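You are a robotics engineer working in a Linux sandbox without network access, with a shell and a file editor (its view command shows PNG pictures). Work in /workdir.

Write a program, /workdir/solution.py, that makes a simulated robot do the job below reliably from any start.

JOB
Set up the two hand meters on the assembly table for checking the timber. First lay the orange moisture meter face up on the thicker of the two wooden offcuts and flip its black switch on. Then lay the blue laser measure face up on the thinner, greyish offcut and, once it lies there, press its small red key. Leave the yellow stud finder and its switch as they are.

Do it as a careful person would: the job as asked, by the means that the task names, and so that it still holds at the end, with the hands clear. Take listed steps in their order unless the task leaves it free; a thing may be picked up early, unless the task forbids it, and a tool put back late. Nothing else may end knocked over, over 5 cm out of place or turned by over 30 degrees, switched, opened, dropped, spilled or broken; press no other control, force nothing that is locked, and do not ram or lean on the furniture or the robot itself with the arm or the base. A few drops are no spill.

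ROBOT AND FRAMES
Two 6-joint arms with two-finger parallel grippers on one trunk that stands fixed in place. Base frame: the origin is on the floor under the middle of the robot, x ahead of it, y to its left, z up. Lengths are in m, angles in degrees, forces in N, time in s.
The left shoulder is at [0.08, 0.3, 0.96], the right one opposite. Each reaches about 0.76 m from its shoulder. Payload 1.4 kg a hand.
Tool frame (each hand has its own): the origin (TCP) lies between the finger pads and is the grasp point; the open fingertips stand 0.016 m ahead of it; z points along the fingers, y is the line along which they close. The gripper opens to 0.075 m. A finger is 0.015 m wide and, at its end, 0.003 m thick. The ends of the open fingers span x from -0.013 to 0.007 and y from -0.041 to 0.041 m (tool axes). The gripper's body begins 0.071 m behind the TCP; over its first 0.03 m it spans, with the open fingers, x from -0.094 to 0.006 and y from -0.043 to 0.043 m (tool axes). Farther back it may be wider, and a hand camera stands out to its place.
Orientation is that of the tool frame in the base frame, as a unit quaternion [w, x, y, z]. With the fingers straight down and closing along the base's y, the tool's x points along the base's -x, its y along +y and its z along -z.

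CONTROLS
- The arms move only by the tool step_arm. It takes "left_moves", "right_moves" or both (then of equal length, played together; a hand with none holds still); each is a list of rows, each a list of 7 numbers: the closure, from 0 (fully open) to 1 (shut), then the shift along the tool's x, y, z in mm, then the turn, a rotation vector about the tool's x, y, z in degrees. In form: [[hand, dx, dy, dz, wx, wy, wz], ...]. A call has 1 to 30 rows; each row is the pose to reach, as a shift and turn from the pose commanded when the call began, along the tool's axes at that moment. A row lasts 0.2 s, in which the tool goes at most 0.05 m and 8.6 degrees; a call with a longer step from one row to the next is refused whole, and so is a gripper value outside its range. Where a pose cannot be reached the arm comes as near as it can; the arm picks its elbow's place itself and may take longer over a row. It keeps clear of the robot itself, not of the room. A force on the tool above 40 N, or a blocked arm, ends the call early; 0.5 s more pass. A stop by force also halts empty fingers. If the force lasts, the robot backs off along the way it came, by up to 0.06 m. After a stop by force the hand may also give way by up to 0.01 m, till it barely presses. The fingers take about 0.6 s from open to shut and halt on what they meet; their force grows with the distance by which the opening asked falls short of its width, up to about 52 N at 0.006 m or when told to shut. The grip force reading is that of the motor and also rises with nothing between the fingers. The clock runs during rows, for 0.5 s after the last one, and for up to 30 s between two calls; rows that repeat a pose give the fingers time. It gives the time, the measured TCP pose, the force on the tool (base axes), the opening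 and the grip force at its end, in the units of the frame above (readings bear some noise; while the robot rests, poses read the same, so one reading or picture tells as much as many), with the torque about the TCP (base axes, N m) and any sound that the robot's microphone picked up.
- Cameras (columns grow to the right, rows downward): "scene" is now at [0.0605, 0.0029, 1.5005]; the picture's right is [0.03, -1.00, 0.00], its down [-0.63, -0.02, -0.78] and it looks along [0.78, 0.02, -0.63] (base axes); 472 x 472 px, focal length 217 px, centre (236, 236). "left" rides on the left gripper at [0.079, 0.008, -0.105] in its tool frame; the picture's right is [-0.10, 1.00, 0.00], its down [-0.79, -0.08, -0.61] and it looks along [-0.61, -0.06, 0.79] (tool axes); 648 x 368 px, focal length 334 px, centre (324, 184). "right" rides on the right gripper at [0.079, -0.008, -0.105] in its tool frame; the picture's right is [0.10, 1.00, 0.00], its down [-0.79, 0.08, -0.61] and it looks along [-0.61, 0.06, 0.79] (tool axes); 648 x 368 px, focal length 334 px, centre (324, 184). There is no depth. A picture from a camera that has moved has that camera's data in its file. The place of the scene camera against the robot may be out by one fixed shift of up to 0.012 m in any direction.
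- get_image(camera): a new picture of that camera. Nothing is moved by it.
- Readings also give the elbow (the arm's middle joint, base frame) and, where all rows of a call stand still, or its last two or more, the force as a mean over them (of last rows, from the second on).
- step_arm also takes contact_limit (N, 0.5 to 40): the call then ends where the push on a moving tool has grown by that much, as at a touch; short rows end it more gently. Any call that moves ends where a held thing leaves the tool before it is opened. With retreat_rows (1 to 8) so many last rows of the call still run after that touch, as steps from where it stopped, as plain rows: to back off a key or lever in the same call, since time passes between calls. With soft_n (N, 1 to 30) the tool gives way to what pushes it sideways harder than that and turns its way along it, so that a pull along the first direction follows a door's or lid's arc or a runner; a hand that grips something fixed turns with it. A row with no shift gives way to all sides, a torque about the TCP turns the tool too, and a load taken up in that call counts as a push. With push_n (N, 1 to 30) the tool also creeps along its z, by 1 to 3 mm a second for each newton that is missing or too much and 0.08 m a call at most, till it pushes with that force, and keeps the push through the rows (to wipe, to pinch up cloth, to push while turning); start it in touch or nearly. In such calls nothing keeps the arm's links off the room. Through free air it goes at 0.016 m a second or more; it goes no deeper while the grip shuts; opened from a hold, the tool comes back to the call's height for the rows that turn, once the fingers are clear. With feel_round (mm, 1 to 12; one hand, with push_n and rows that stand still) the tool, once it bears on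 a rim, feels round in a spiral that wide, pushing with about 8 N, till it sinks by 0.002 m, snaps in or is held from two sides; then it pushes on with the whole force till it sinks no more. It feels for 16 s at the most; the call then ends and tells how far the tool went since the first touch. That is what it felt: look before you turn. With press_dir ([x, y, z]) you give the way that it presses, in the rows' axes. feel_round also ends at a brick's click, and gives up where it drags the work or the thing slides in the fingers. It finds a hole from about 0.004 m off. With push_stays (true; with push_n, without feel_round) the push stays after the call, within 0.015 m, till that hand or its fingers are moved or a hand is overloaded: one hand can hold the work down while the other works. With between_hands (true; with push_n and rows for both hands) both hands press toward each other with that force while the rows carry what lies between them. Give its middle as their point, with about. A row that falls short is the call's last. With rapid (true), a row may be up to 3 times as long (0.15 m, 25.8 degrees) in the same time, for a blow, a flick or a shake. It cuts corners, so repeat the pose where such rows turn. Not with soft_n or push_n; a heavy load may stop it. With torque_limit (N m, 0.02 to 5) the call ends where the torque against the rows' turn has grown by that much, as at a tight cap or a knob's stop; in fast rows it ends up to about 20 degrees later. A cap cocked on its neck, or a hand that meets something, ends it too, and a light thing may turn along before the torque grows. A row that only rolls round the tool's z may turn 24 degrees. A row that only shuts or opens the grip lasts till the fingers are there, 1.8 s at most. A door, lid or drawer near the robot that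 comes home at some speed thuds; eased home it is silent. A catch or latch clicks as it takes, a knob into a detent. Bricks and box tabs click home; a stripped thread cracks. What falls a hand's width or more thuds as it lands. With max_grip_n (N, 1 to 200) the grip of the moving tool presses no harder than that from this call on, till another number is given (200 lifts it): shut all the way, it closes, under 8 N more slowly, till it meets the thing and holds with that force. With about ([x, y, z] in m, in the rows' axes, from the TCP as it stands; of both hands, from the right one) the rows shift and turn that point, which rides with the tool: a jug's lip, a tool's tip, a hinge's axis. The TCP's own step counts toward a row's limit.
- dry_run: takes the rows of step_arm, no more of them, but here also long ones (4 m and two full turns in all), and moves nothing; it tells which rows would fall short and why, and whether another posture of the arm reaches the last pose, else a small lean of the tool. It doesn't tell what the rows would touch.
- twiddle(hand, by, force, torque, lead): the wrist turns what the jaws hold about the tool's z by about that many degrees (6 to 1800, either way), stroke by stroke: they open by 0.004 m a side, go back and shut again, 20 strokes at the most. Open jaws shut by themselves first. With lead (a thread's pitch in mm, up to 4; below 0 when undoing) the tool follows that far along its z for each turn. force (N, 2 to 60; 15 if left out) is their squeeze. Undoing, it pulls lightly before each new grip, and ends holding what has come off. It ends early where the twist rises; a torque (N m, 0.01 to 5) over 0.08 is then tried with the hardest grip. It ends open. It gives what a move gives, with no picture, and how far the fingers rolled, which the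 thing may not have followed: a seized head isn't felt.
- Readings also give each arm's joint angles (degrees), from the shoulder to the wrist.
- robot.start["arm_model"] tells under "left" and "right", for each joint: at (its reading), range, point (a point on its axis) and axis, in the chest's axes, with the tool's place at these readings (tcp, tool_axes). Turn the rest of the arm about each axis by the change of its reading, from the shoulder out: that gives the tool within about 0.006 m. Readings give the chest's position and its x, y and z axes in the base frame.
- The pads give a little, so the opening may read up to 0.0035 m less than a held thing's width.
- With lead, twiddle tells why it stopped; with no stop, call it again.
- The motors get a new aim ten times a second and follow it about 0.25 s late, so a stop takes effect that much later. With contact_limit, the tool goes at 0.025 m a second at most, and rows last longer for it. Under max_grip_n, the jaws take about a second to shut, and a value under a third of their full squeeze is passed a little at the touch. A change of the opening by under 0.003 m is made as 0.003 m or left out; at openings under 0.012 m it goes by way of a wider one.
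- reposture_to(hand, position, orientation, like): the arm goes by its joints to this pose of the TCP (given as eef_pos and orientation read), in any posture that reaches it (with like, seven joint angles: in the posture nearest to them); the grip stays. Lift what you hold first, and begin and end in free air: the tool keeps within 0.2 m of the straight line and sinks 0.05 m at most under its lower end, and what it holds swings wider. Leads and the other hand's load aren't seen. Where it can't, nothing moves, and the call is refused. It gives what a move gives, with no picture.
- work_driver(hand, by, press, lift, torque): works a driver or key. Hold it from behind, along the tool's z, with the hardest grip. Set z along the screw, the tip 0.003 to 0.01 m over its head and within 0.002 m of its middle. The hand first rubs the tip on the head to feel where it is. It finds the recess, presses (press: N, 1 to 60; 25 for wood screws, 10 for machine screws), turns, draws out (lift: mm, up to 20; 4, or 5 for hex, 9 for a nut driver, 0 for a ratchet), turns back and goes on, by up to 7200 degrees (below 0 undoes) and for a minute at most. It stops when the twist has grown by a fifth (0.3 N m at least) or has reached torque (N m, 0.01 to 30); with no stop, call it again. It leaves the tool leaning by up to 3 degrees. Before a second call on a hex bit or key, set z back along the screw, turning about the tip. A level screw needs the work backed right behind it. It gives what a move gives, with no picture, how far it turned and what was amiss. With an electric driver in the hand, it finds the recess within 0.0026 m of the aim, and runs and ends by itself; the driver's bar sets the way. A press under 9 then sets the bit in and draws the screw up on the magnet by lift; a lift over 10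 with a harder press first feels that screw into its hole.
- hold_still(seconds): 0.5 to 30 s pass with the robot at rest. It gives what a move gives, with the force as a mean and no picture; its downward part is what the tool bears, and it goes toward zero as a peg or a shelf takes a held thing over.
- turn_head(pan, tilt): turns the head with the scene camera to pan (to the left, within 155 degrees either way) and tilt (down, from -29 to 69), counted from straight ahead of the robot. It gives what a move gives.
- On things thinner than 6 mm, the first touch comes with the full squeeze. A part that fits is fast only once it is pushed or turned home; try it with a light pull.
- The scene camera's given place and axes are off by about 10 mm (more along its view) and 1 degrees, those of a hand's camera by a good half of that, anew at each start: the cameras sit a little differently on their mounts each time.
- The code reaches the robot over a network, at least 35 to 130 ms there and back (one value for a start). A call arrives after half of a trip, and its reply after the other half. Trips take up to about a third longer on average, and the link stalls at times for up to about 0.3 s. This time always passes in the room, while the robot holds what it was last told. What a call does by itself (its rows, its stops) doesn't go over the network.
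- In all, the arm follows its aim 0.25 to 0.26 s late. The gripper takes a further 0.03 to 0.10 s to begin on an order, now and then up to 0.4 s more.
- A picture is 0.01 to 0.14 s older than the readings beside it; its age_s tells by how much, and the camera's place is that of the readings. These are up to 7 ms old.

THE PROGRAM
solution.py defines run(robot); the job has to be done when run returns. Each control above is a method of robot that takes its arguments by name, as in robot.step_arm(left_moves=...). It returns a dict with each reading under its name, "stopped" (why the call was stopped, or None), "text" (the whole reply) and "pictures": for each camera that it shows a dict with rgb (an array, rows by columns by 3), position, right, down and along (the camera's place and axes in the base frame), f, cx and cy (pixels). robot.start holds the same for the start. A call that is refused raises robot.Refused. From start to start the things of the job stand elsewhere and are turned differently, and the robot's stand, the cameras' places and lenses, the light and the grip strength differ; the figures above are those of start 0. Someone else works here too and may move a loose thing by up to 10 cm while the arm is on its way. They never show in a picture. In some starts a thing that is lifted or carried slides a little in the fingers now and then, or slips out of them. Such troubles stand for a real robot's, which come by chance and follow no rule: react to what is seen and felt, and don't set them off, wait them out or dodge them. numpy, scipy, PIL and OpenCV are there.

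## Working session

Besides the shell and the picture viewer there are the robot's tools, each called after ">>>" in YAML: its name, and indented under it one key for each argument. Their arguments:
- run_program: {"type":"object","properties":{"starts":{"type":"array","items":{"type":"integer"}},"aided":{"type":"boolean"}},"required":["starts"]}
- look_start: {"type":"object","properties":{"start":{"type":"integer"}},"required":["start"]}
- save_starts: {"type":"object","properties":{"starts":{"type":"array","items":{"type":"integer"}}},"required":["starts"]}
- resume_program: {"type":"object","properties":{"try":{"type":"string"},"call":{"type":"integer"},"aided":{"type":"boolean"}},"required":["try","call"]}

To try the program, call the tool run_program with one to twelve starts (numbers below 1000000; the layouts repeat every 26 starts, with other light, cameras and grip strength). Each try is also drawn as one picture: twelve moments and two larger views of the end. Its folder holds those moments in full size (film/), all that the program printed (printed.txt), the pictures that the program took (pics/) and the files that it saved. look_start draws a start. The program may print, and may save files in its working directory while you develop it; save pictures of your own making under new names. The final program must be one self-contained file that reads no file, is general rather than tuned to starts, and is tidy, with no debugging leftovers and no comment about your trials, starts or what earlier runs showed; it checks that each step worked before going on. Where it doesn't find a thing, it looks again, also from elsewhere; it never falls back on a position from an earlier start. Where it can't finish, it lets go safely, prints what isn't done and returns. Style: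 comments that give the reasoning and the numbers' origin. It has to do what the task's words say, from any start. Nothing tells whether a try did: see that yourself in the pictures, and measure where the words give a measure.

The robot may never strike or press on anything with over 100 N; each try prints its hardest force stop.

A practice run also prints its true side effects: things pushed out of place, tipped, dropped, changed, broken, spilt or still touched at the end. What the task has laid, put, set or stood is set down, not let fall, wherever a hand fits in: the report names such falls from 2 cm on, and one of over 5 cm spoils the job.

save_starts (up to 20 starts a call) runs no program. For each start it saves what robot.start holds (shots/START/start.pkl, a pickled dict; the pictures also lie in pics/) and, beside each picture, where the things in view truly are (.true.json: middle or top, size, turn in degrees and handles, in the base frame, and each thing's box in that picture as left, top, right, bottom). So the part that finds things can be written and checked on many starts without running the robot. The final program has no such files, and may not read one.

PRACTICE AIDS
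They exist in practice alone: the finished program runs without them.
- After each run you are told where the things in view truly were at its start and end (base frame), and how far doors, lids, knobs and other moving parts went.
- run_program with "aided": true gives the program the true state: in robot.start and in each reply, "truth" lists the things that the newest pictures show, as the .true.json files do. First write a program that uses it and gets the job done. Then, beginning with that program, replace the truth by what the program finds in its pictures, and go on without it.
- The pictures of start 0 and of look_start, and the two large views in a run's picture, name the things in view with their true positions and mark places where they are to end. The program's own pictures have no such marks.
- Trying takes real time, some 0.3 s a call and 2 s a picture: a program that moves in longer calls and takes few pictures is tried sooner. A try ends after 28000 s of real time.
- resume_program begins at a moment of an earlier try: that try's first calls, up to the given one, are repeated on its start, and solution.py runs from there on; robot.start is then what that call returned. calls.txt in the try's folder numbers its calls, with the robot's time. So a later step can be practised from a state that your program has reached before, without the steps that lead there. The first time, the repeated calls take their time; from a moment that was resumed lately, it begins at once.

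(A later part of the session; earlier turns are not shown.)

```bash
mkdir -p /workdir/dev && cd /workdir/dev && cat > vision.py <<'E'
import cv2
import numpy as np
from scipy.optimize import least_squares
from scipy.spatial.transform import Rotation
from scipy.special import expit

UP = np.array([0.0, 0.0, 1.0])
TABLE_Z = 0.900


def frame(rot=None, pos=(0, 0, 0)):
    out = np.eye(4)
    if rot is not None:
        out[:3, :3] = rot
    out[:3, 3] = pos
    return out


def turn(axis, degrees):
    return Rotation.from_euler(axis, degrees, degrees=True).as_matrix()


def nudge(six):
    """Frame of a shift (m) and a rotation vector (rad)."""
    return frame(Rotation.from_rotvec(six[3:]).as_matrix(), six[:3])


def apply(pose, points):
    return np.asarray(points) @ pose[:3, :3].T + pose[:3, 3]


def flat(x, y, z, yaw):
    return frame(turn("z", yaw), (x, y, z))


def yaw_of(pose):
    return np.degrees(np.arctan2(pose[1, 0], pose[0, 0]))


def wrap(degrees, period=360.0):
    return (degrees + period / 2) % period - period / 2


inv = np.linalg.inv


def rounded_box(size, radius, centre):
    steps = np.linspace(0, np.pi / 2, 5)
    octant = np.array([[np.cos(e) * np.cos(a), np.cos(e) * np.sin(a), np.sin(e)] for e in steps for a in steps])
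    corner = np.array(size) / 2 - radius + radius * np.unique(octant.round(6), axis=0)
    return np.vstack([corner * (i, j, k) for i in (-1, 1) for j in (-1, 1) for k in (-1, 1)]) + centre


LEVER_PIVOT = np.array([-0.020, 0.0, 0.028])
LEVER_SIZE = np.array([0.008, 0.012, 0.024])
LEVER_THROW = 25.0
KEY_TOP = np.array([-0.012, 0.0, 0.036])
KEY_RADIUS = 0.009


def lever_points(lean):
    return rounded_box(LEVER_SIZE, 0.0015, UP * LEVER_SIZE[2] / 2) @ turn("y", lean).T + LEVER_PIVOT


def key_points():
    a = np.linspace(0, 2 * np.pi, 24, endpoint=False)
    ring = KEY_RADIUS * np.c_[np.cos(a), np.sin(a), 0 * a]
    return np.vstack([KEY_TOP + 0.88 * ring, KEY_TOP + ring - 0.0012 * UP, KEY_TOP + ring - 0.007 * UP])


class Meter:
    def __init__(self, colour, size, display, panel):
        self.colour, self.size = colour, np.array(size)
        half, edge = self.size / 2, 0.0055
        self.hull = rounded_box(size, edge, UP * half[2])
        self.display = None if display is None else np.array(
            [[x, y, size[2]] for x in display[:2] for y in (-display[2], display[2])])
        self.panels = [np.array([[x, side * (half[1] + 0.0004), z] for x in panel[:2] for z in panel[2:]])
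                       for side in (-1, 1)]
        points, areas = [], []
        for axis in range(3):
            u, v = [k for k in range(3) if k != axis]
            counts = np.ceil(self.size / 0.004).astype(int)
            grid = np.meshgrid(*[((np.arange(counts[k]) + 0.5) / counts[k] - 0.5) * size[k] for k in (u, v)])
            for side in (-1, 1):
                face = np.full((grid[0].size, 3), side * half[axis])
                face[:, u], face[:, v] = grid[0].ravel(), grid[1].ravel()
                points.append(face)
                areas.append(np.full(len(face), size[u] * size[v] / len(face)))
        points = np.vstack(points)
        core = np.clip(points, edge - half, half - edge)
        reach = np.linalg.norm(points - core, axis=1, keepdims=True)
        self.normals = (points - core) / reach
        self.points = core + edge * self.normals + UP * half[2]
        self.areas = np.concatenate(areas) * (edge / reach[:, 0]) ** 2
        x, y, z = self.points.T
        top = self.normals[:, 2] > 0.9
        self.kinds = np.zeros(len(x), int)
        self.kinds[(abs(self.normals[:, 1]) > 0.9) & (x > panel[0]) & (x < panel[1]) & (z > panel[2]) & (z < panel[3])] = 1
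        if display is not None:
            self.kinds[top & (x > display[0]) & (x < display[1]) & (abs(y) < display[2])] = 2
        if colour == "blue":
            self.kinds[top & (np.hypot(x - KEY_TOP[0], y) < KEY_RADIUS)] = 3
        else:
            self.kinds[top & (abs(x - LEVER_PIVOT[0]) < 0.008) & (abs(y) < 0.006)] = 1


METERS = {
    "moisture meter": Meter("orange", (0.120, 0.048, 0.028), (0.018, 0.040, 0.018), (-0.049, -0.006, 0.006, 0.021)),
    "laser measure": Meter("blue", (0.115, 0.050, 0.028), (0.012, 0.042, 0.019), (-0.046, -0.005, 0.006, 0.022)),
    "stud finder": Meter("yellow", (0.140, 0.060, 0.030), None, (-0.057, -0.007, 0.006, 0.023)),
}


def camera_frame(picture):
    axes = np.c_[picture["right"], picture["down"], picture["along"]]
    return frame(Rotation.from_matrix(axes).as_matrix(), picture["position"])


class View:
    def __init__(self, picture, pose):
        self.pose = pose
        self.rgb = picture["rgb"].astype(np.float32)
        self.f = picture["f"]
        self.centre = np.array([picture["cx"], picture["cy"]]) - 0.5
        self.logs = np.log(cv2.GaussianBlur(self.rgb, (0, 0), 0.6) + 12)
        red, green, blue = np.moveaxis(self.logs, 2, 0)
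        warm, yellow = red - green, green - blue
        dark = expit((np.log(80) - self.logs.max(2)) / 0.12)
        self.maps = {
            "dark": dark,
            "orange": expit((warm - 0.27) / 0.03) * expit((yellow - 0.3 * warm - 0.1) / 0.04) * (1 - dark),
            "blue": expit((-warm - yellow - 0.12) / 0.05),
            "yellow": expit((yellow - warm - 0.36) / 0.04),
            "red": expit((warm - 1.5 * np.abs(yellow) - 0.25) / 0.05),
        }
        self.free = np.zeros(warm.shape, np.float32)
        self.free[3:-3, 3:-3] = 1

    def pixels(self, in_camera):
        return in_camera[..., :2] / np.maximum(in_camera[..., 2:], 0.01) * self.f + self.centre

    def project(self, points):
        return self.pixels(apply(inv(self.pose), points))

    def on_level(self, pixel, z):
        ray = self.pose[:3, :3] @ np.r_[(pixel - self.centre) / self.f, 1.0]
        return self.pose[:3, 3] + ray * (z - self.pose[2, 3]) / min(ray[2], -1e-3)

    def cover(self, points, margin):
        local = apply(inv(self.pose), points)
        local = local[local[:, 2] > 0.012]
        if len(local) > 2:
            hull = cv2.convexHull(self.pixels(local).clip(-4000, 4000).astype(np.int32))
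            cv2.fillConvexPoly(self.free, hull, 0)
            cv2.polylines(self.free, [hull], True, 0, 2 * margin + 1)


def sample(image, pixels):
    pixels = pixels.astype(np.float32)
    shape = pixels.shape[:-1]
    pixels = pixels.reshape(-1, shape[-1], 2)
    values = cv2.remap(image, pixels, None, cv2.INTER_LINEAR, borderMode=cv2.BORDER_CONSTANT)
    return values.reshape(shape + image.shape[2:])


def flat_poses(states):
    poses = np.tile(np.eye(4), (len(states), 1, 1))
    c, s = np.cos(np.radians(states[:, 3])), np.sin(np.radians(states[:, 3]))
    poses[:, 0, 0], poses[:, 0, 1], poses[:, 1, 0], poses[:, 1, 1] = c, -s, s, c
    poses[:, :3, 3] = states[:, :3]
    return poses


def climb(score, start, spread, rounds=8, count=70):
    """Cross-entropy search for the state with the highest score."""
    rng = np.random.default_rng(0)
    best, shape = np.array(start, float), np.diag(spread)
    for _ in range(rounds):
        states = best + rng.standard_normal((count, len(best))) @ shape
        states[0] = best
        scores = score(states)
        elite = states[np.argsort(-scores)[:count // 7]]
        spread_now = (elite - best).T @ (elite - best) / len(elite)
        shape = np.linalg.cholesky(0.7 * spread_now + 0.15 * shape.T @ shape + 1e-14 * np.eye(len(best))).T
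        best = elite[0]
    return best, scores.max()


def meter_layers(view, meter):
    body, dark, red = view.maps[meter.colour], view.maps["dark"], view.maps["red"]
    other = (1 - body) * (1 - dark) * (1 - red)
    key = red if meter.colour == "blue" else 0 * red
    layers = [body - other - (red - key), dark - other - 0.3 * body, 0.4 * other - 0.8 * body - dark, 2 * red - other]
    return [(layer * view.free).astype(np.float32) for layer in layers]


def meter_score(view, meter, layers, poses):
    local = inv(view.pose) @ poses
    eye = -np.einsum("kji,kj->ki", local[:, :3, :3], local[:, :3, 3])
    facing = eye @ meter.normals.T - (meter.points * meter.normals).sum(1)
    total = 0.0
    for kind, layer in enumerate(layers):
        chosen = (meter.kinds == kind) & (facing.max(0) > 0)
        if chosen.any():
            points = meter.points[chosen] @ local[:, :3, :3].transpose(0, 2, 1) + local[:, None, :3, 3]
            area = meter.areas[chosen] * facing[:, chosen].clip(0) * view.f ** 2 / points[..., 2].clip(0.02) ** 3
            total = total + (area * sample(layer, view.pixels(points))).sum(1)
    return total + np.zeros(len(poses))


def outline(view, local, points, step=5.0):
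    inside = apply(local, points)
    keep = inside[:, 2] > 0.012
    if keep.sum() < 3:
        return np.zeros((0, 3)), np.zeros((0, 2))
    points, inside = points[keep], inside[keep]
    pixels = view.pixels(inside)
    a = cv2.convexHull(pixels.astype(np.float32), returnPoints=False)[:, 0]
    b = np.roll(a, -1)
    lengths = np.linalg.norm(pixels[b] - pixels[a], axis=1) + 1e-9
    run = np.r_[0, np.cumsum(lengths)]
    count = int(np.clip(run[-1] / step, 12, 200))
    along = (np.arange(count) + 0.5) / count * run[-1]
    k = np.searchsorted(run, along) - 1
    a, b, t = a[k], b[k], (along - run[k]) / lengths[k]
    t = t * inside[a, 2] / (t * inside[a, 2] + (1 - t) * inside[b, 2])
    way = (pixels[b] - pixels[a]) / lengths[k, None]
    return points[a] + (points[b] - points[a]) * t[:, None], np.c_[way[:, 1], -way[:, 0]]


def find_edges(view, inner, pixels, normals, reach):
    steps = np.arange(-reach - 4, reach + 4.01, 0.5)
    line = pixels[:, None] + normals[:, None] * steps[None, :, None]
    across = np.c_[-normals[:, 1], normals[:, 0]][:, None]
    inside, colour = (sum(sample(image, line + k * across) for k in (-1.5, 0, 1.5)) / 3 for image in (inner, view.rgb))
    drop = sum(np.roll(inside, k, 1) - np.roll(inside, -k, 1) for k in (3, 4, 5, 6)) / 4
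    slope = np.linalg.norm(np.roll(colour, 1, 1) - np.roll(colour, -1, 1), axis=2)
    rows = np.arange(len(pixels))
    best = (drop.clip(0) * slope)[:, 8:-8].argmax(1) + 8
    near = np.stack([slope[rows, best + k] for k in range(-2, 3)], 1)
    near = (near - 0.5 * near.max(1, keepdims=True)).clip(0) + 1e-6
    found = pixels + normals * (steps[best] + 0.5 * near @ np.arange(-2, 3) / near.sum(1))[:, None]
    seen = sample(view.free, np.stack([found, pixels])).min(0) > 0.99
    return found, seen & (drop[rows, best] > 0.4), seen


def refine_meter(view, meter, pose, height, height_sd, lean_sd, reaches):
    body, dark, red = view.maps[meter.colour], view.maps["dark"], view.maps["red"]
    to_camera = inv(view.pose)
    for reach in reaches:
        local = to_camera @ pose
        eye = inv(local)[:3, 3]
        parts = [(meter.hull, body)]
        if meter.display is not None and eye[2] - meter.size[2] > 0.12 * np.linalg.norm(eye):
            parts.append((meter.display, (1 - body) * (1 - dark) * (1 - red)))
        parts += [(panel, dark) for panel in meter.panels
                  if eye[1] * np.sign(panel[0, 1]) - meter.size[1] / 2 > 0.2 * np.linalg.norm(eye)]
        if meter.colour == "blue":
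            parts.append((key_points(), red))
        pieces = []
        for index, (points, inner) in enumerate(parts):
            points, normals = outline(view, local, points)
            if len(points):
                found, good, seen = find_edges(view, inner, view.pixels(apply(local, points)), normals,
                                               reach if index == 0 else min(reach, 8))
                pieces.append((points, normals, found, good, seen))
        if not pieces:
            return pose, 0.0, 0.0
        points, normals, found, good, seen = (np.concatenate(column) for column in zip(*pieces))

        def misses(six):
            return ((view.pixels(apply(local @ nudge(six), points)) - found) * normals).sum(1)

        scale = max(reach / 4, 0.8)

        def cost(six):
            miss = misses(six)[good] / scale
            moved = pose @ nudge(six)
            robust = 0.5 * np.sign(miss) * np.sqrt(np.log1p(miss ** 2))
            return np.r_[robust, (moved[2, 3] - height) / height_sd, moved[:2, 2] / np.radians(lean_sd),
                         six[:3] / 0.03, six[3:] / 0.3]

        six = least_squares(cost, np.zeros(6), x_scale=[0.001] * 3 + [0.01] * 3, method="lm", max_nfev=150).x
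        pose = pose @ nudge(six)
    agree = good & (np.abs(misses(six)) < 1.5)
    return pose, agree.sum() / max(seen.sum(), 1), seen.mean()


def find_meter(view, meter, height, height_sd, lean_sd, near=None, radius=0.2):
    layers = meter_layers(view, meter)
    mask = cv2.morphologyEx(((view.maps[meter.colour] > 0.5) & (view.free > 0)).astype(np.uint8),
                            cv2.MORPH_CLOSE, np.ones((3, 3), np.uint8))
    _, _, stats, middles = cv2.connectedComponentsWithStats(mask)
    seeds = []
    for area, middle in zip(stats[1:, 4], middles[1:]):
        spot = view.on_level(middle, height + 0.6 * meter.size[2])
        span = view.f * meter.size[1] / np.linalg.norm(spot - view.pose[:3, 3])
        if area > 0.25 * span ** 2 and np.linalg.norm(spot[:2] - near[:2]) < radius:
            seeds.append((area, spot))
    seeds = sorted(seeds, key=lambda seed: -seed[0])[:3]
    if not seeds:
        return None

    def score(states):
        return meter_score(view, meter, layers, flat_poses(states)) * \
            np.exp(-0.01 * ((states[:, 2] - height) / height_sd) ** 2)

    shifts = (-0.024, -0.012, 0, 0.012, 0.024)
    tries = []
    for yaw in range(0, 360, 20):
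        states = np.array([[spot[0] + dx, spot[1] + dy, height, yaw] for _, spot in seeds for dx in shifts for dy in shifts])
        scores = score(states)
        tries.append((scores.max(), states[scores.argmax()]))
    tries.sort(key=lambda entry: -entry[0])
    starts = [tries[0][1], next(s for _, s in tries if abs(wrap(s[3] - tries[0][1][3], 180)) > 30)]
    spread = [0.008, 0.008, height_sd / 2, 8]
    state, _ = max((climb(score, start + [0, 0, 0, half], spread, rounds=10) for start in starts for half in (0, 180)),
                   key=lambda entry: entry[1])
    return flat(*state)
E
cat > tv.py <<'E'
from vision import *
import pickle,glob,sys,time
from PIL import Image
np.set_printoptions(precision=4,suppress=True,linewidth=170)
def objT(t):
    n=t['name'];c=np.array(t['centre']);yaw=t['yaw']+(0 if 'offcut' in n else 90)
    R=turn('z',yaw)
    if n=='moisture meter': c=c-0.007*R[:,0]
    return frame(R,c-[0,0,t['size'][2]/2])
def readT(l,h):
    q=l[h+'_orientation'];return frame(Rotation.from_quat([q[1],q[2],q[3],q[0]]).as_matrix(),l[h+'_eef_pos'])
def draw(v,items,s=1,im=None):
    im=cv2.resize(v.rgb.astype(np.uint8),None,fx=s,fy=s,interpolation=cv2.INTER_CUBIC) if im is None else im
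    for pts in items:
        loc=apply(inv(v.pose),pts);loc=loc[loc[:,2]>.012]
        if len(loc)<2: continue
        uv=(v.pixels(loc)+.5)*s-.5;h=cv2.convexHull((uv*16).astype(np.int32))
        cv2.polylines(im,[h],True,(0,255,0),1,cv2.LINE_AA,4)
    return im
def parts(n,P,lean=-25):
    m=METERS[n];o=[m.hull]+([m.display] if m.display is not None else [])
    eye=0
    o+=m.panels
    if n=='laser measure':o.append(key_points())
    if n=='moisture meter':o.append(lever_points(lean))
    return [apply(P,x) for x in o]
def sheet(ims,cols,out='/workdir/z.png'):
    ims=list(ims)
    while len(ims)%cols: ims.append(ims[0]*0)
    Image.fromarray(np.vstack([np.hstack(ims[i:i+cols]) for i in range(0,len(ims),cols)])).save(out)
def logs(pat):
    for d in sorted(glob.glob('/workdir/runs/'+pat)):
        yield d.split('/')[-1],pickle.load(open(d+'/log.pkl','rb'))
E
cat > t5.py <<'E'
from tv import *
ims=[]
for d,L in logs('007*'):
    n,c,r,l=L[0];p=r['pictures'][c];v=View(p,camera_frame(p));tr={t['name']:t for t in r['truth']};o=d+' ';it=[]
    t0=time.time()
    for k,m in METERS.items():
        P=find_meter(v,m,.9,.002,1,np.array([.62,.03]),.33);G=objT(tr[k])
        if P is None: o+=k+' none ';continue
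        o+='%s %s %4.0f | '%(k[:5],((P-G)[:3,3]*1000).round(),wrap(yaw_of(P)-yaw_of(G)));it+=parts(k,P)[:2]
    print(o,round(time.time()-t0,1))
    u=v.project([.6,.06,.9]).astype(int);ims.append(draw(v,it,3)[(u[1]-50)*3:(u[1]+45)*3,(u[0]-105)*3:(u[0]+105)*3])
sheet(ims,3)
E
python3 t5.py
```

```text
007_start101 moist [  3. -13.   0.]   -1 | laser [ 7. -7. -1.]   -2 | stud  [ 49. -46. -94.]   74 |  1.3
007_start102 moist [ 11. -14.   0.]    1 | laser [ 11. -11.   0.]    0 | stud  [  6. -12.  -3.]    3 |  1.3
007_start103 moist [ 10. -18.   0.]    1 | laser [ 11. -19.  -1.]   -2 | stud  [ 33. -20. -25.]    6 |  1.2
007_start104 moist [-13. -24.   0.]   -2 | laser [ -6. -21.  -0.]   -1 | stud  [ -5. -25.  -8.]   -3 |  1.3
007_start105 moist [ 8. -2.  0.]   -2 | laser [9. 2. 0.]    0 | stud  [ 7.  1. -1.]   -3 |  1.2
007_start106 moist [16. -1.  0.]   -1 | laser [19.  1. -0.]    3 | stud  [17.  1. -1.]   -2 |  1.4
007_start107 moist [29. -1. -0.]   -1 | laser [29.  1.  0.]   -0 | stud  [28. -1. -1.]    1 |  1.4
007_start108 moist [ -0. -10.   1.]   -1 | laser [ 2. -4.  0.]   -0 | stud  [  0. -10.  -1.]    2 |  1.3
007_start109 moist [-12.   0.  -1.]   -3 | laser [-12.   3.   0.]   -1 | stud  [-14.   5.  -2.]    1 |  1.3
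007_start110 moist [26. 12. -6.]    1 | laser [24. 19.  0.]    0 | stud  [29. 16. -1.]    1 |  1.3
007_start111 moist [ 16. -10.   1.]   -3 | laser [15. -7.  0.]   -1 | stud  [ 17. -13.  -1.]   -6 |  1.4
007_start112 moist [ 3. -2. -0.]   -1 | laser [ 5. -2. -0.]    0 | stud  [-3. -1. -3.]   -1 |  1.4
```

View /workdir/z.png

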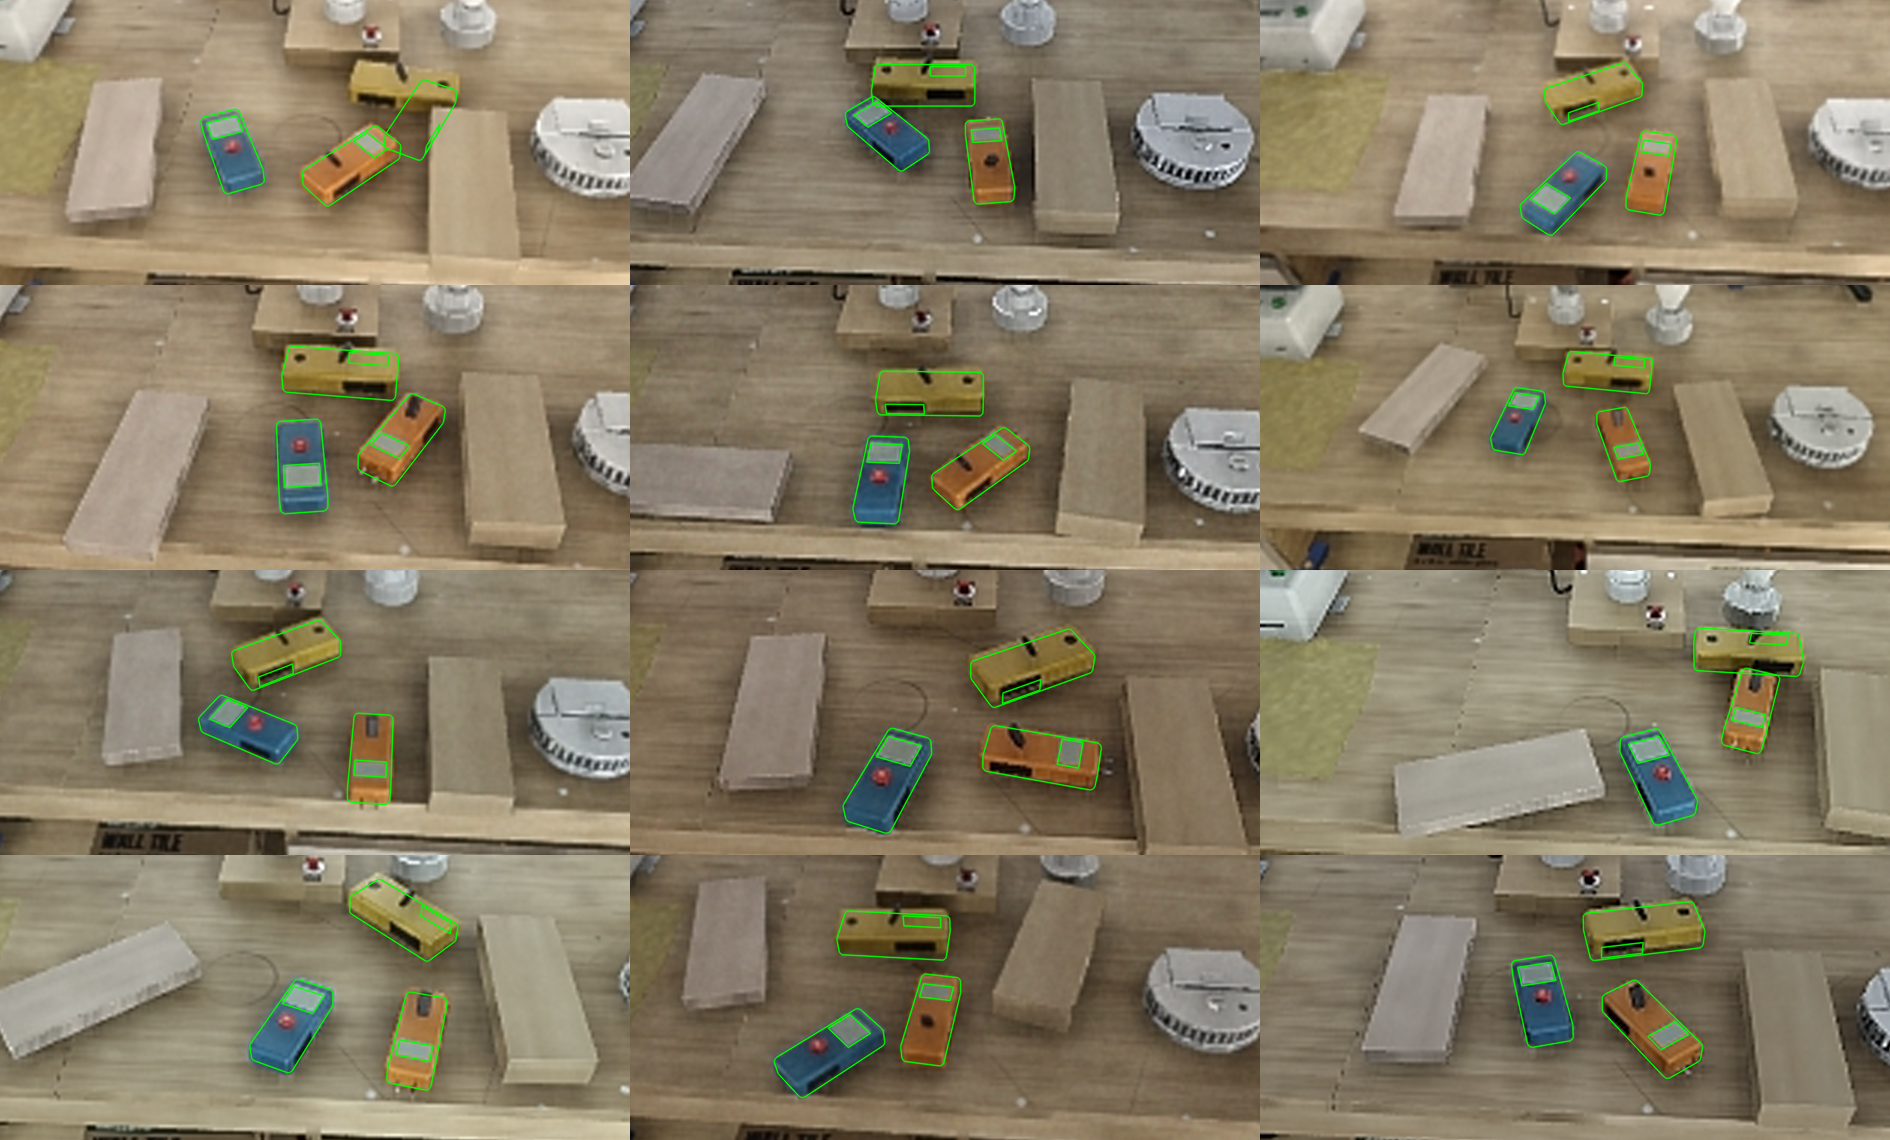

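```bash
cd /workdir/dev && cat >> vision.py <<'E'


OPEN_GAP = 0.075
FINGER_RIMS = [np.array(rim) / 1000 for rim in (
    [(-20.5, 0, -6.5), (-12.4, 0, 3.6), (-3, 0, 13), (5, 0, 13.3), (7, 2.5, 14), (7, 5.2, 0), (7, 7.5, -13),
     (7, 9.8, -19.5), (7, 12.5, -25)],)]
FINGER_HULL = np.array([(7, 0, 14), (7, 3, 14), (-3, 0, 14), (-3, 3, 14), (-21, 0, -6), (-70, 0, -66), (7, 0, -70),
                        (7, 13, -25), (7, 32, -52), (7, 32, -70)]) / 1000
PALM = np.array([(x, y, z) for x in (-0.094, 0.008) for y in (-0.07, 0.07) for z in (-0.066, -0.09)])


def finger(points, side, gap):
    return (points + (0, gap / 2, 0)) * (1, side, 1)


def fit_mount(view, brightness, nominal):
    """Camera pose in the tool frame from the open fingers' outline."""
    smooth = cv2.GaussianBlur(brightness, (0, 0), 1.0)
    slopes = np.dstack([cv2.Sobel(smooth, -1, 1, 0), cv2.Sobel(smooth, -1, 0, 1)]) / 8
    points, normals = [], []
    for side in (-1, 1):
        rim = finger(FINGER_RIMS[0], side, OPEN_GAP)
        pixels = view.pixels(apply(inv(nominal), rim))
        for a, b, pa, pb in zip(rim, rim[1:], pixels, pixels[1:]):
            normal = np.array([pb[1] - pa[1], pa[0] - pb[0]]) / np.linalg.norm(pb - pa)
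            normal *= np.sign(normal @ (pa - pixels.mean(0)))
            points += [a + (b - a) * t for t in (0.1, 0.3, 0.5, 0.7, 0.9)]
            normals += [normal] * 5
    points, normals = apply(inv(nominal), points), np.array(normals)

    def score(states):
        turned = points + np.cross(states[:, None, 3:], points)
        rise = (sample(slopes, view.pixels(turned + states[:, None, :3])) * normals).sum(2)
        return np.tanh(rise / 0.15).mean(1) - 0.002 * ((states / ([0.005] * 3 + [0.008] * 3)) ** 2).sum(1)

    across, depth = np.arange(-0.016, 0.0161, 0.0008), np.arange(-0.018, 0.0181, 0.002)
    grid = np.stack(np.meshgrid(across, across, depth, 0, 0, 0), -1).reshape(-1, 6)
    start = grid[np.concatenate([score(chunk) for chunk in np.array_split(grid, 8)]).argmax()]
    state, quality = climb(score, start, [0.0004, 0.0004, 0.001, 0.002, 0.002, 0.004], rounds=12, count=140)
    return nominal @ inv(nudge(state)), quality
E
cat > t6.py <<'E'
from tv import *
ims=[];out={}
for d,L in logs('007*'):
    for h in('left','right'):
        V=[(View(r['pictures'][c],camera_frame(r['pictures'][c])),l) for n,c,r,l in L if c==h]
        v,l=V[0];nom=inv(readT(l,h))@v.pose
        B=[x.logs.mean(2) for x,_ in V];t0=time.time()
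        M,q=fit_mount(v,np.mean(B,0),nom);out[d,h]=M
        tip=lambda M:apply(inv(M),[0,0,.01])*1000
        o=[(tip(fit_mount(v,b,nom)[0])-tip(M)).round(1) for b in B[:3]]
        print(d,h,(tip(M)-tip(nom)).round(1),Rotation.from_matrix((inv(nom)@M)[:3,:3]).as_rotvec(degrees=True).round(1),'q %.2f'%q,*o)
        v.pose=M;v.rgb=np.mean([x.rgb for x,_ in V],0)
        im=draw(v,[finger(FINGER_HULL,s,.075) for s in(-1,1)]+[PALM])
        for s in(-1,1):
            for u in v.project(finger(FINGER_RIMS[0],s,.075)): cv2.circle(im,tuple(u.round().astype(int)),1,(255,0,0),-1)
        ims.append(im[::-1,::-1])
pickle.dump(out,open('mounts.pkl','wb'))
sheet(ims[:9],3)
E
python3 t6.py
```

```text
007_start101 left [-0.6  0.1 -5.6] [ 0.2 -0.1  0.3] q 0.79 [ 0.  -0.   0.1] [ 0.  0. -0.] [ 0.1 -0.   0.2]
007_start101 right [ -0.6   1.6 -13.5] [-0.4 -0.1 -0.6] q 0.68 [-0.1  0.1  0.3] [ 0.2  0.1 -0.2] [-0.2  0.2 -0. ]
007_start102 left [ 3.4  5.2 -0.6] [0.  0.2 0.4] q 0.87 [ 0.  -0.   0.1] [ 0.  0. -0.] [-0.1  0.2 -0.2]
007_start102 right [-0.4  6.1 -2.9] [0.2 0.2 0.3] q 0.80 [ 0.2  0.4 -0.6] [-0.  -0.2  0.4] [-0.  -0.1  0.4]
007_start103 left [ 0.3 -0.4  2.6] [-0.4 -0.   0.2] q 0.76 [ 0.  -0.1  0.3] [-0.   0.1  0.1] [ 0.  -0.1  0.3]
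007_start103 right [ 2.2 -2.7  8.5] [ 0.1  0.1 -0.9] q 0.78 [-0.  -0.2  0.4] [ 0.  -0.1 -0.1] [-0.9 -1.   3.6]
007_start104 left [3.2 6.4 8.7] [-0.   0.   0.4] q 0.76 [0. 0. 0.] [-0.  -0.  -0.1] [-0.  -0.2  0.1]
007_start104 right [ 0.5  2.2 -6.1] [ 0.1 -0.1  0.1] q 0.81 [-0.  0. -0.] [-0.1  0.1  0.1] [ 0.1 -0.   0.1]
007_start105 left [ 3.5 -2.8 -2.9] [ 0.1 -0.  -0.1] q 0.85 [-0.  -0.1  0.3] [ 0. -0. -0.] [ 0.  -0.   0.1]
007_start105 right [-1.8 -0.8 -6.3] [-0.2  0.1  0.5] q 0.84 [ 0.   0.1 -0.2] [ 0.  -0.   0.1] [0.  0.  0.1]
007_start106 left [-2.1  1.5  2.5] [ 0.2 -0.1  0. ] q 0.74 [-0. -0.  0.] [ 0.  -0.  -0.2] [ 0.1 -0.1  0.6]
007_start106 right [-3.8 -0.5 -3.9] [0.  0.2 0.1] q 0.76 [-0.1 -0.1 -0.5] [ 0.   0.1 -0.1] [-0.1 -0.1  0.2]
007_start107 left [ 1.  -2.1  8.7] [ 0.2  0.2 -0. ] q 0.71 [-0.   0.1  0.1] [ 0.  -0.   0.2] [0.2 0.2 0.3]
007_start107 right [-0.3  1.3  5.2] [-0.   0.   0.2] q 0.70 [ 0.2  0.6 -1.3] [-0. -0. -0.] [-0.  -0.2  0. ]
007_start108 left [ 8.7  1.1 12.7] [-0.  -0.2 -0.3] q 0.80 [ 0. -0.  0.] [-0. -0. -0.] [-0.  0. -0.]
007_start108 right [-2.9 -1.9  6.9] [-0.1  0.2 -0.2] q 0.66 [-0.   0.4 -0.5] [-0.1 -0.1  0.4] [-0.1 -0.2  0.1]
007_start109 left [-3.7 -2.  -3.7] [ 0.2 -0.1 -0.2] q 0.77 [-0.1  0.  -0.3] [-0. -0. -0.] [-0.  -0.1  0. ]
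007_start109 right [ 4.5 -0.1  5.3] [0.1 0.1 0.4] q 0.77 [-0.  -0.   0.1] [ 0.4  0.6 -1.4] [-0. -0.  0.]
007_start110 left [ 1.4 -1.6  6.9] [ 0.  -0.  -0.3] q 0.68 [ 0.1 -0.1  0.2] [ 0.1 -0.1  0.2] [ 0.  -0.2  0.3]
007_start110 right [-2.1  1.5 -5.6] [ 0.2  0.3 -0.1] q 0.74 [ 0.2  0.3 -0.2] [ 0.1  0.3 -0.3] [-0.  -0.1 -0. ]
007_start111 left [-2.4 -0.9 -0.2] [-0.3 -0.   0. ] q 0.86 [-0.   0.   0.1] [-0.   0.2 -0.2] [-0.  -0.1  0.1]
007_start111 right [ 5.   3.  -0.5] [ 0.1  0.3 -0.2] q 0.78 [ 0.1 -0.1  0.3] [-0.2  0.2 -0.3] [ 0.  0. -0.]
007_start112 left [ 4.8  3.3 10.2] [-0.   0.1  0.4] q 0.83 [ 0.  -0.   0.2] [-0. -0. -0.] [-0. -0.  0.]
007_start112 right [-1.9 -2.7 -4.6] [-0.   0.3 -0.4] q 0.77 [-0.1  0.1 -0.1] [-0. -0.  0.] [-0.  -0.1  0.1]
```

View /workdir/z.png

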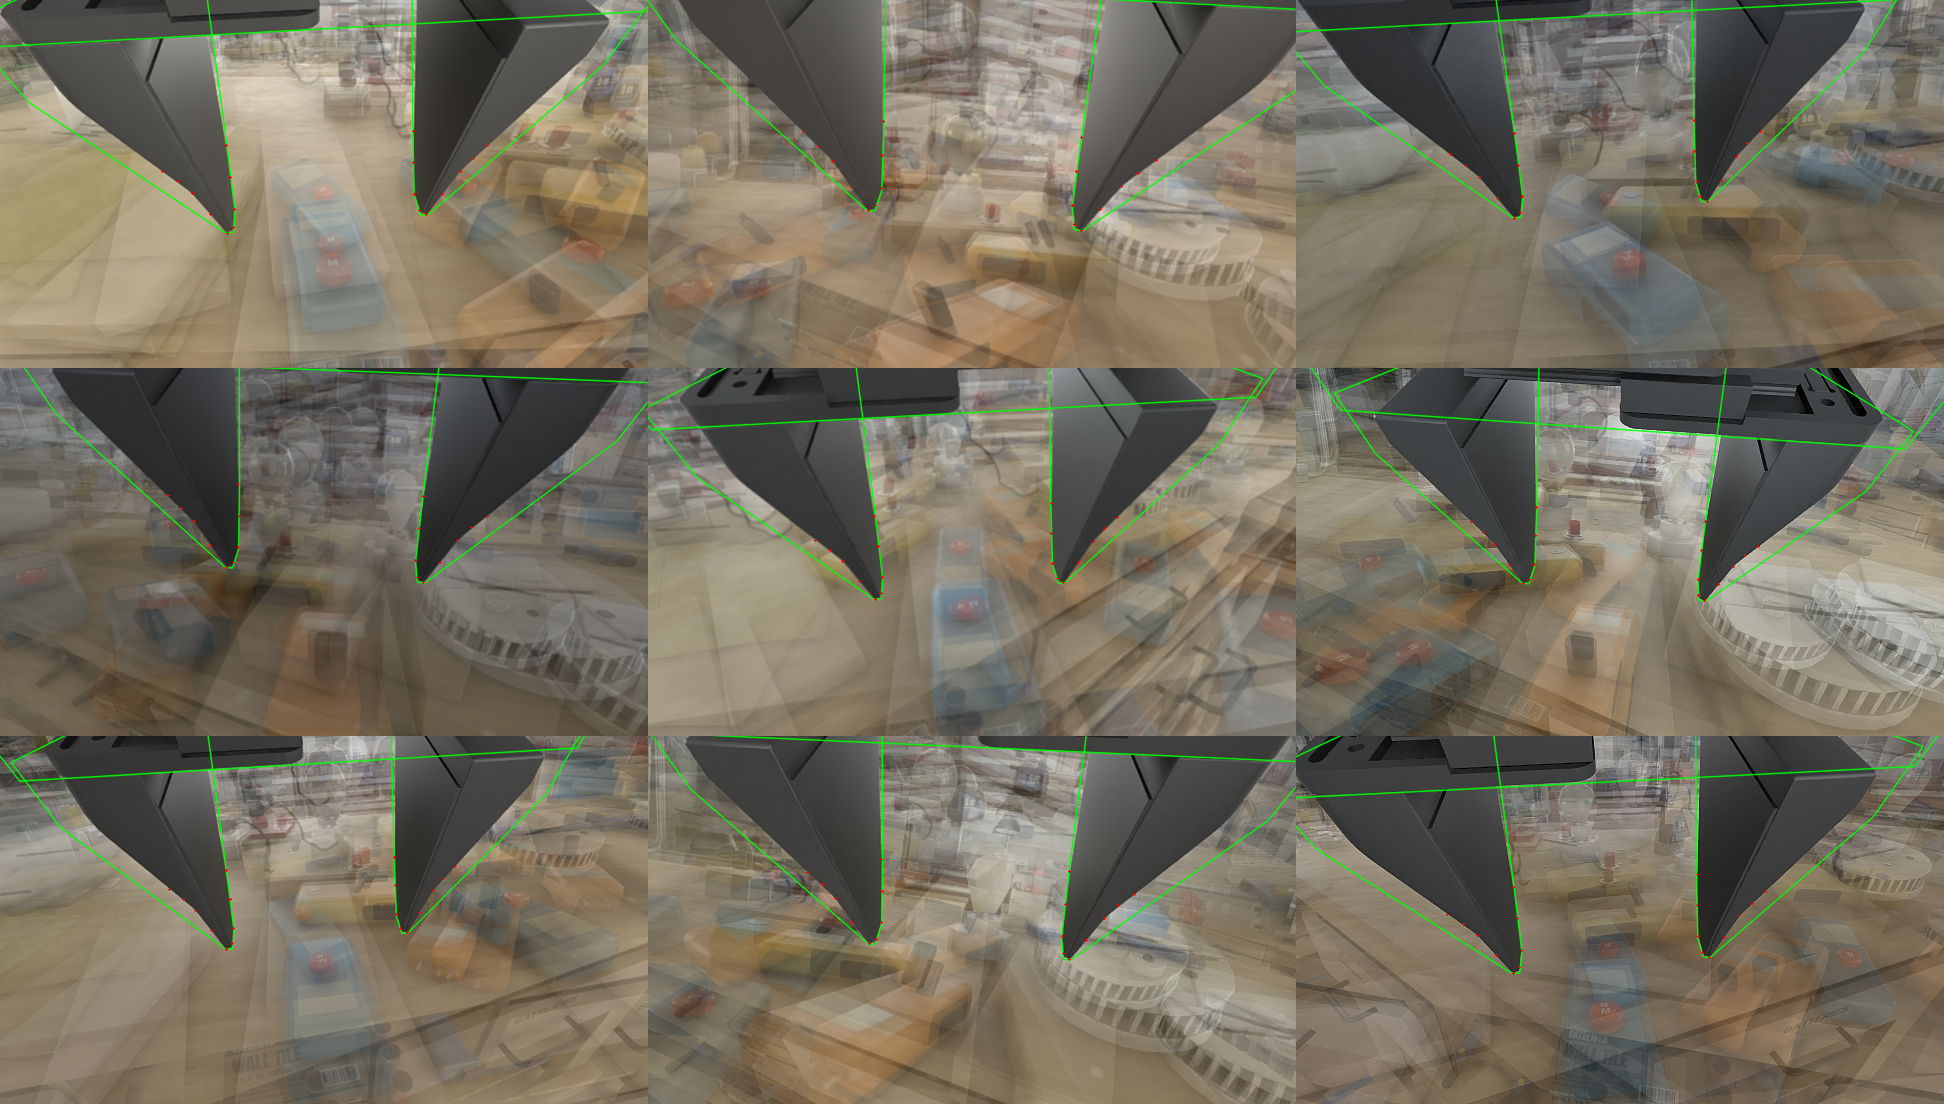

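```bash
cd /workdir/dev && python3 - <<'E'
s=open('vision.py').read()
s=s.replace("""        return meter_score(view, meter, layers, flat_poses(states)) * \\
            np.exp(-0.01 * ((states[:, 2] - height) / height_sd) ** 2)""","""        return meter_score(view, meter, layers, flat_poses(states)) / seeds[0][0] \\
            - 0.01 * ((states[:, 2] - height) / height_sd) ** 2""")
s=s.replace("np.arange(-0.018, 0.0181, 0.002)","np.arange(-0.026, 0.0261, 0.002)").replace("[0.005] * 3 + [0.008] * 3","[0.004, 0.004, 0.008] + [0.008] * 3")
open('vision.py','w').write(s)
E
cat > t7.py <<'E'
from tv import *
Ms=pickle.load(open('mounts.pkl','rb'));ims=[];keep=[]
for d,L in logs(sys.argv[1]):
    for n,c,r,l in L:
        if c=='scene' or n not in METERS: continue
        p=r['pictures'][c];T=readT(l,c);v=View(p,T@Ms[d,c]);tr={t['name']:t for t in r['truth']}
        for s in(-1,1): v.cover(apply(T,finger(FINGER_HULL,s,.075)),3)
        v.cover(apply(T,PALM),3);it=[];o=f'{d[-3:]} {c[0]} '
        for k in [n]+[x for x in list(METERS)[:2] if x!=n]:
            if k not in tr: continue
            G=objT(tr[k]);m=METERS[k];t0=time.time()
            P=find_meter(v,m,.9,.015,4,G[:3,3],.2)
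            if P is None: o+='none | ';continue
            P,q,seen=refine_meter(v,m,P,.9,.015,4,(12,8,5,3,3))
            E=G@inv(P);o+='%s %s %s q%.2f s%.2f | '%(k[:3],((apply(E,T[:3,3])-T[:3,3])*1000).round(),Rotation.from_matrix(E[:3,:3]).as_rotvec(degrees=True).round(1),q,seen)
            it+=parts(k,P)
            if q>.7 and k==n: keep.append((d,c,k,p,inv(v.pose)@P,v.free>0))
        print(o);ims.append(draw(v,it)[::-1,::-1][120:])
sheet(ims[:18],3);pickle.dump(keep,open('keep.pkl','wb'))
E
time python3 t7.py '007*'
```

```text
101 r moi [-8.  8. -2.] [ 1.4 -3.5 -2.2] q0.81 s1.00 | las [-3. -6.  9.] [ 1.7 -0.5  0. ] q0.89 s0.72 | 
101 r moi [-5. 10. -0.] [-0.5 -2.8 -1.6] q0.42 s0.65 | las [-4. -0.  6.] [ 1.1 -0.9  0.4] q0.57 s0.82 | 
101 r moi [ 7.  3. -3.] [   0.2   -0.4 -165.3] q0.12 s0.11 | las [-6. -3.  5.] [ 2.  -0.9  1.3] q0.42 s0.60 | 
101 l las [-7.  2. -3.] [-1.1  1.   1.8] q0.74 s1.00 | moi [-7.  3.  4.] [0.3 1.8 1.4] q0.83 s0.49 | 
101 l las [-3.  3. -3.] [-1.2  1.3  1.3] q0.82 s1.00 | moi [  8.  10. -14.] [-2.9  0.8 -0.2] q0.66 s0.67 | 
101 l las [-2.  2. -4.] [-2.   0.9  0.9] q0.76 s0.81 | moi [-4.  8.  0.] [0.  0.  0.6] q0.96 s0.12 | 
102 r moi [-3.  3.  1.] [ 0.1  0.5 -2.5] q0.68 s1.00 | las [-6. -2. -1.] [ 0.8 -0.  -2.4] q0.84 s0.56 | 
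102 r moi [70. 14.  2.] [ -1.7   0.4 178.3] q0.58 s0.19 | las [-5. -2.  2.] [ 1.2  0.6 -2. ] q0.68 s1.00 | 
102 r moi [-24.  -9.   0.] [ -0.4   0.4 178.1] q0.55 s0.06 | las [-6.  1. -0.] [ 1.4  0.5 -1.5] q0.65 s1.00 | 
102 l las [-4.  3. -1.] [-0.2  1.2 -1.6] q0.88 s1.00 | moi [-1.  7. -9.] [-1.9  1.4 -1.6] q0.74 s0.79 | 
102 l las [-3.  6. -4.] [-0.3  1.5 -1.7] q0.82 s1.00 | moi [-5.  7. -5.] [ 0.1  1.5 -1.5] q0.75 s0.51 | 
102 l las [-4.  3. -5.] [-0.5  1.2 -1.4] q0.72 s0.87 | moi [-7.  4. -1.] [ 1.7  1.4 -1.5] q0.59 s0.19 | 
103 r moi [-1. -8. -4.] [-0.1  0.6 -1.9] q0.68 s1.00 | las [  3. -11.  -6.] [-0.4  0.8 -0.9] q0.76 s0.58 | 
103 r moi [76. 23. -0.] [  0.2  -2.9 176.5] q0.58 s0.21 | las [ 3. -9. -3.] [-0.7  0.4 -1.2] q0.67 s0.69 | 
103 r moi [-29.  27.  -3.] [ -0.1  -0.6 177.7] q0.45 s0.06 | las [-2. -4. -2.] [-1.5 -0.2 -2.1] q0.79 s0.34 | 
103 l las [-0.  1.  1.] [ 0.3  0.4 -1. ] q1.00 s1.00 | moi [0. 7. 2.] [-0.4  0.7 -1.8] q0.67 s0.85 | 
103 l las [-0.  0. -0.] [ 0.3  0.4 -1.4] q0.98 s1.00 | moi [-1.  3. -4.] [-0.5 -0.  -1.3] q0.71 s0.91 | 
103 l las [ 2.  2. -1.] [-0.   0.7 -1.3] q0.99 s0.84 | moi [ 0.  5. -4.] [-1.   0.2 -1.2] q0.72 s0.85 | 
104 r moi [ -0. -15.  -5.] [-2.5  2.6  3.6] q0.62 s1.00 | las [  5. -17.  -5.] [-2.7  3.9  4. ] q0.79 s0.70 | 
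104 r moi [ -1. -12.  -9.] [-4.   2.7  2.4] q0.45 s1.00 | las [  1. -12. -10.] [-4.4  3.4  2.1] q0.79 s0.48 | 
104 r moi [  1. -32.  -7.] [ 6.1  4.  11.8] q0.40 s0.87 | las [-13. -11. -11.] [-3.8  1.8 -0.1] q0.75 s0.13 | 
104 l las [-2.  3.  3.] [ 1.2  1.1 -1.1] q0.90 s1.00 | moi [-18.  -6.   8.] [1.8 0.7 2.5] q0.78 s0.71 | 
104 l las [-1.  3. -1.] [ 1.4  0.6 -0.9] q0.98 s1.00 | moi [ 0.  7. -1.] [ 1.   0.6 -1.4] q0.69 s0.81 | 
104 l las [-0.  1. -1.] [ 1.7  1.  -0.9] q0.97 s0.94 | moi [-1.  5. -3.] [ 0.6  0.6 -0.9] q0.63 s1.00 | 
105 r moi [-8.  3. -5.] [ 1.3 -3.9  1. ] q0.82 s1.00 | las [-2. -4.  2.] [ 1.3 -1.3  2.2] q0.82 s0.75 | 
105 r moi [-7.  1. -2.] [ 1.  -3.2  1.4] q0.63 s0.89 | las [-4. -1. -1.] [ 1.  -1.1  1.6] q0.71 s0.78 | 
105 r moi [-7.  3. -1.] [ 1.2 -4.3  1. ] q0.38 s0.56 | las [-5.  1. -0.] [ 0.7 -1.6  1.9] q0.65 s0.50 | 
105 l las [-3. -4.  6.] [-0.6 -1.7 -0.3] q0.92 s1.00 | moi [-4. -3.  4.] [-1.3 -1.8  0.7] q0.73 s0.48 | 
105 l las [-1. -4.  4.] [-1.1 -1.3 -0.1] q0.96 s1.00 | moi [-4. -3.  6.] [-1.  -1.5  0.3] q0.60 s1.00 | 
105 l las [-2. -5.  4.] [-0.9 -1.4 -0.3] q0.88 s0.78 | moi [-8. -3. 21.] [2.3 1.1 0.5] q0.51 s1.00 | 
106 r moi [-1. -4.  2.] [-1.2  0.1 -1. ] q0.95 s1.00 | las [-15. -12.   1.] [-0.6 -1.1 -1.6] q0.88 s0.30 | 
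106 r moi [-1. -2.  0.] [-1.1 -0.1 -0.9] q0.94 s1.00 | las [-1. -8. -2.] [-0.1 -0.3 -0.6] q0.82 s0.62 | 
106 r moi [-1.  2. -1.] [-1.   0.2 -0.8] q0.91 s0.77 | las [ 2. -3. -5.] [0.5 0.4 0.1] q0.80 s0.76 | 
106 l las [-1. -2.  2.] [-0.5 -0.9  2. ] q0.98 s1.00 | moi [-1.  5.  4.] [-0.9 -0.6  1.3] q0.79 s0.68 | 
106 l las [-1. -2.  3.] [-0.3 -0.8  2.3] q0.91 s1.00 | moi [ 1.  5. -0.] [-2.  -0.7  1.3] q0.69 s1.00 | 
106 l las [-2. -3.  2.] [-0.7 -0.3  2. ] q0.89 s0.78 | moi [ 0.  0. -6.] [-2.9 -1.4  1.6] q0.66 s0.53 | 
107 r moi [-1. -2.  4.] [-0.8 -0.  -2.5] q0.80 s1.00 | las [ 1. -6. -2.] [ 0.3 -0.1 -2.4] q1.00 s0.15 | 
107 r moi [ 0.  1. -1.] [-0.7 -1.2 -2.7] q0.87 s1.00 | las [-4. -1.  1.] [-0.9 -1.3 -3.1] q0.82 s1.00 | 
107 r moi [18.  0. -2.] [ -0.3  -0.4 177.6] q0.74 s0.48 | las [-3. -0. -0.] [-0.5 -1.5 -2.8] q0.76 s1.00 | 
107 l las [-7.  4. -4.] [-0.5  0.8  4.3] q0.83 s1.00 | moi [-3.  7.  1.] [-0.5  2.3  3.9] q0.81 s0.72 | 
107 l las [-3.  5. -3.] [-1.5  0.5  3.4] q0.79 s1.00 | moi [-1.  6. -2.] [-1.3  1.3  3.7] q0.77 s0.53 | 
107 l las [-3.  2. -3.] [-1.7  0.1  3.3] q0.78 s0.97 | moi [-2.  7. -6.] [-3.2  0.9  3.2] q0.68 s0.18 | 
108 r moi [-3.  5.  6.] [-0.  -3.3  1.6] q0.63 s1.00 | las [10. -2.  4.] [ 1.3 -1.2  3.4] q0.81 s0.37 | 
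108 r moi [-1.  6.  7.] [ 0.1 -3.5  2.1] q0.62 s1.00 | las [13.  4.  4.] [ 0.6 -2.3  4.9] q0.70 s0.58 | 
108 r moi [0. 4. 6.] [ 0.2 -3.8  1.9] q0.70 s0.78 | las [3. 1. 4.] [ 0.8 -3.5  2.6] q0.84 s0.68 | 
108 l las [-2.  4. -1.] [1.  1.9 1.4] q0.91 s1.00 | moi [25. 58. -1.] [ -0.3   0.3 -10.8] q0.80 s0.14 | 
108 l las [-0.  4. -3.] [0.9 2.5 1.2] q0.89 s1.00 | moi [  3.   8. -10.] [-0.4  0.8  0.1] q0.89 s0.81 | 
108 l las [-0.  2. -3.] [0.8 2.9 0.9] q0.89 s1.00 | moi [ 3.  4. -9.] [-0.5  1.  -0.1] q0.89 s0.82 | 
109 r moi [-4. -2.  5.] [ 0.1  2.4 -1.4] q0.55 s1.00 | las [ 1. -3.  1.] [-0.4  2.2 -0.6] q0.81 s0.86 | 
109 r moi [-3.  0. -3.] [-0.2  0.7 -1.1] q0.50 s1.00 | las [-16.  -9.  -6.] [ 2.6 -4.9 -0.8] q0.86 s0.16 | 
109 r moi [102. -27.  -3.] [ -0.4   0.3 -16.2] q0.33 s0.05 | none | 
109 l las [-4. 13. -7.] [1.5 1.1 0.3] q0.84 s1.00 | moi [-0. 17. -3.] [ 2.   2.9 -0.8] q0.70 s1.00 | 
109 l las [ 2. 14. -7.] [ 1.9  2.2 -0.3] q0.77 s1.00 | moi [ 385. -272.  -14.] [  0.8   1.9 175.6] q0.63 s0.45 | 
109 l las [ 0. 10. -8.] [1.6 1.8 0.1] q0.76 s0.76 | moi [ 0. 13. -8.] [ 2.7  2.5 -1.3] q0.84 s0.56 | 
110 r moi [-2. -1.  6.] [-0.3 -1.1 -0.4] q0.70 s1.00 | las [-5. -6.  1.] [ 0.3 -2.2 -0.3] q0.90 s0.29 | 
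110 r moi [-1.  1.  5.] [ 0.1 -0.7 -0.6] q0.67 s1.00 | las [-1. -2.  1.] [ 0.7 -1.6 -0.3] q0.87 s1.00 | 
110 r moi [31. 22.  2.] [  1.1  -0.3 179.3] q0.64 s0.49 | las [-3.  0.  1.] [-0.  -1.9 -0.5] q0.72 s0.82 | 
110 l las [-2. -3.  2.] [-0.9  0.1 -1.6] q0.89 s1.00 | moi [-4. -1.  2.] [-1.  -0.2 -1.5] q0.76 s0.51 | 
110 l las [-0. -1.  1.] [-0.1 -0.  -1.5] q0.89 s1.00 | moi [-0.  5.  3.] [-0.7  0.2 -2.2] q0.76 s0.79 | 
110 l las [-1. -2.  1.] [-0.4  0.4 -1.7] q0.85 s0.82 | moi [-0.  2.  1.] [-0.8  0.4 -2.3] q0.73 s0.82 | 
111 r moi [ 0. -7. -3.] [-1.9 -0.3  2.6] q0.66 s1.00 | las [ 1. -8. -7.] [-2.1 -1.3  2.9] q0.76 s1.00 | 
111 r moi [56. 36. -0.] [  -0.7   -0.2 -151. ] q0.18 s0.11 | las [ 1. -6. -4.] [-3.6 -0.4  1.8] q0.60 s0.42 | 
111 l las [-1. -0.  6.] [ 1.1 -2.5 -0.2] q0.91 s1.00 | moi [-2.  7.  4.] [ 0.1 -2.7 -1.1] q0.67 s0.85 | 
111 l las [ 1. -2.  5.] [ 1.6 -2.4 -0.3] q0.96 s1.00 | moi [-2.  3.  1.] [-0.2 -2.9 -0.2] q0.70 s0.93 | 
111 l las [ 0. -1.  4.] [ 1.6 -2.5 -0.2] q0.90 s0.80 | moi [-2. -1. -1.] [-0.3 -3.7  0.5] q0.68 s0.89 | 
112 r moi [-4. -1.  3.] [ 0.9  0.9 -3.1] q0.87 s1.00 | las [-6.  1. -4.] [ 1.4 -0.3 -3.9] q0.68 s0.66 | 
112 r moi [-3. -1. -0.] [ 2.2  1.7 -2.2] q0.87 s1.00 | las [-5. -4.  2.] [ 1.8  1.6 -2.4] q0.75 s0.84 | 
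112 r moi [-0. -3. -2.] [ 2.3  2.2 -2. ] q0.81 s0.77 | las [-2. -9. -1.] [ 2.9  2.5 -2.3] q0.83 s0.68 | 
112 l las [-3. -0.  2.] [-1.7 -0.5  1.1] q0.79 s1.00 | moi [-1.  4. -1.] [-2.4 -0.7  1. ] q0.69 s0.94 | 
112 l las [-0. -1.  2.] [-1.4 -0.4  1.2] q0.98 s1.00 | moi [-1.  3. -2.] [-2.7 -1.4  1.6] q0.49 s0.65 | 
112 l las [-2. -2.  1.] [-1.8 -1.   0.7] q0.96 s0.78 | moi [-2.  3.  2.] [-2.6 -0.4 -0.6] q0.52 s0.32 | 
real	1m15.149s
user	1m14.409s
sys	0m0.716s
```

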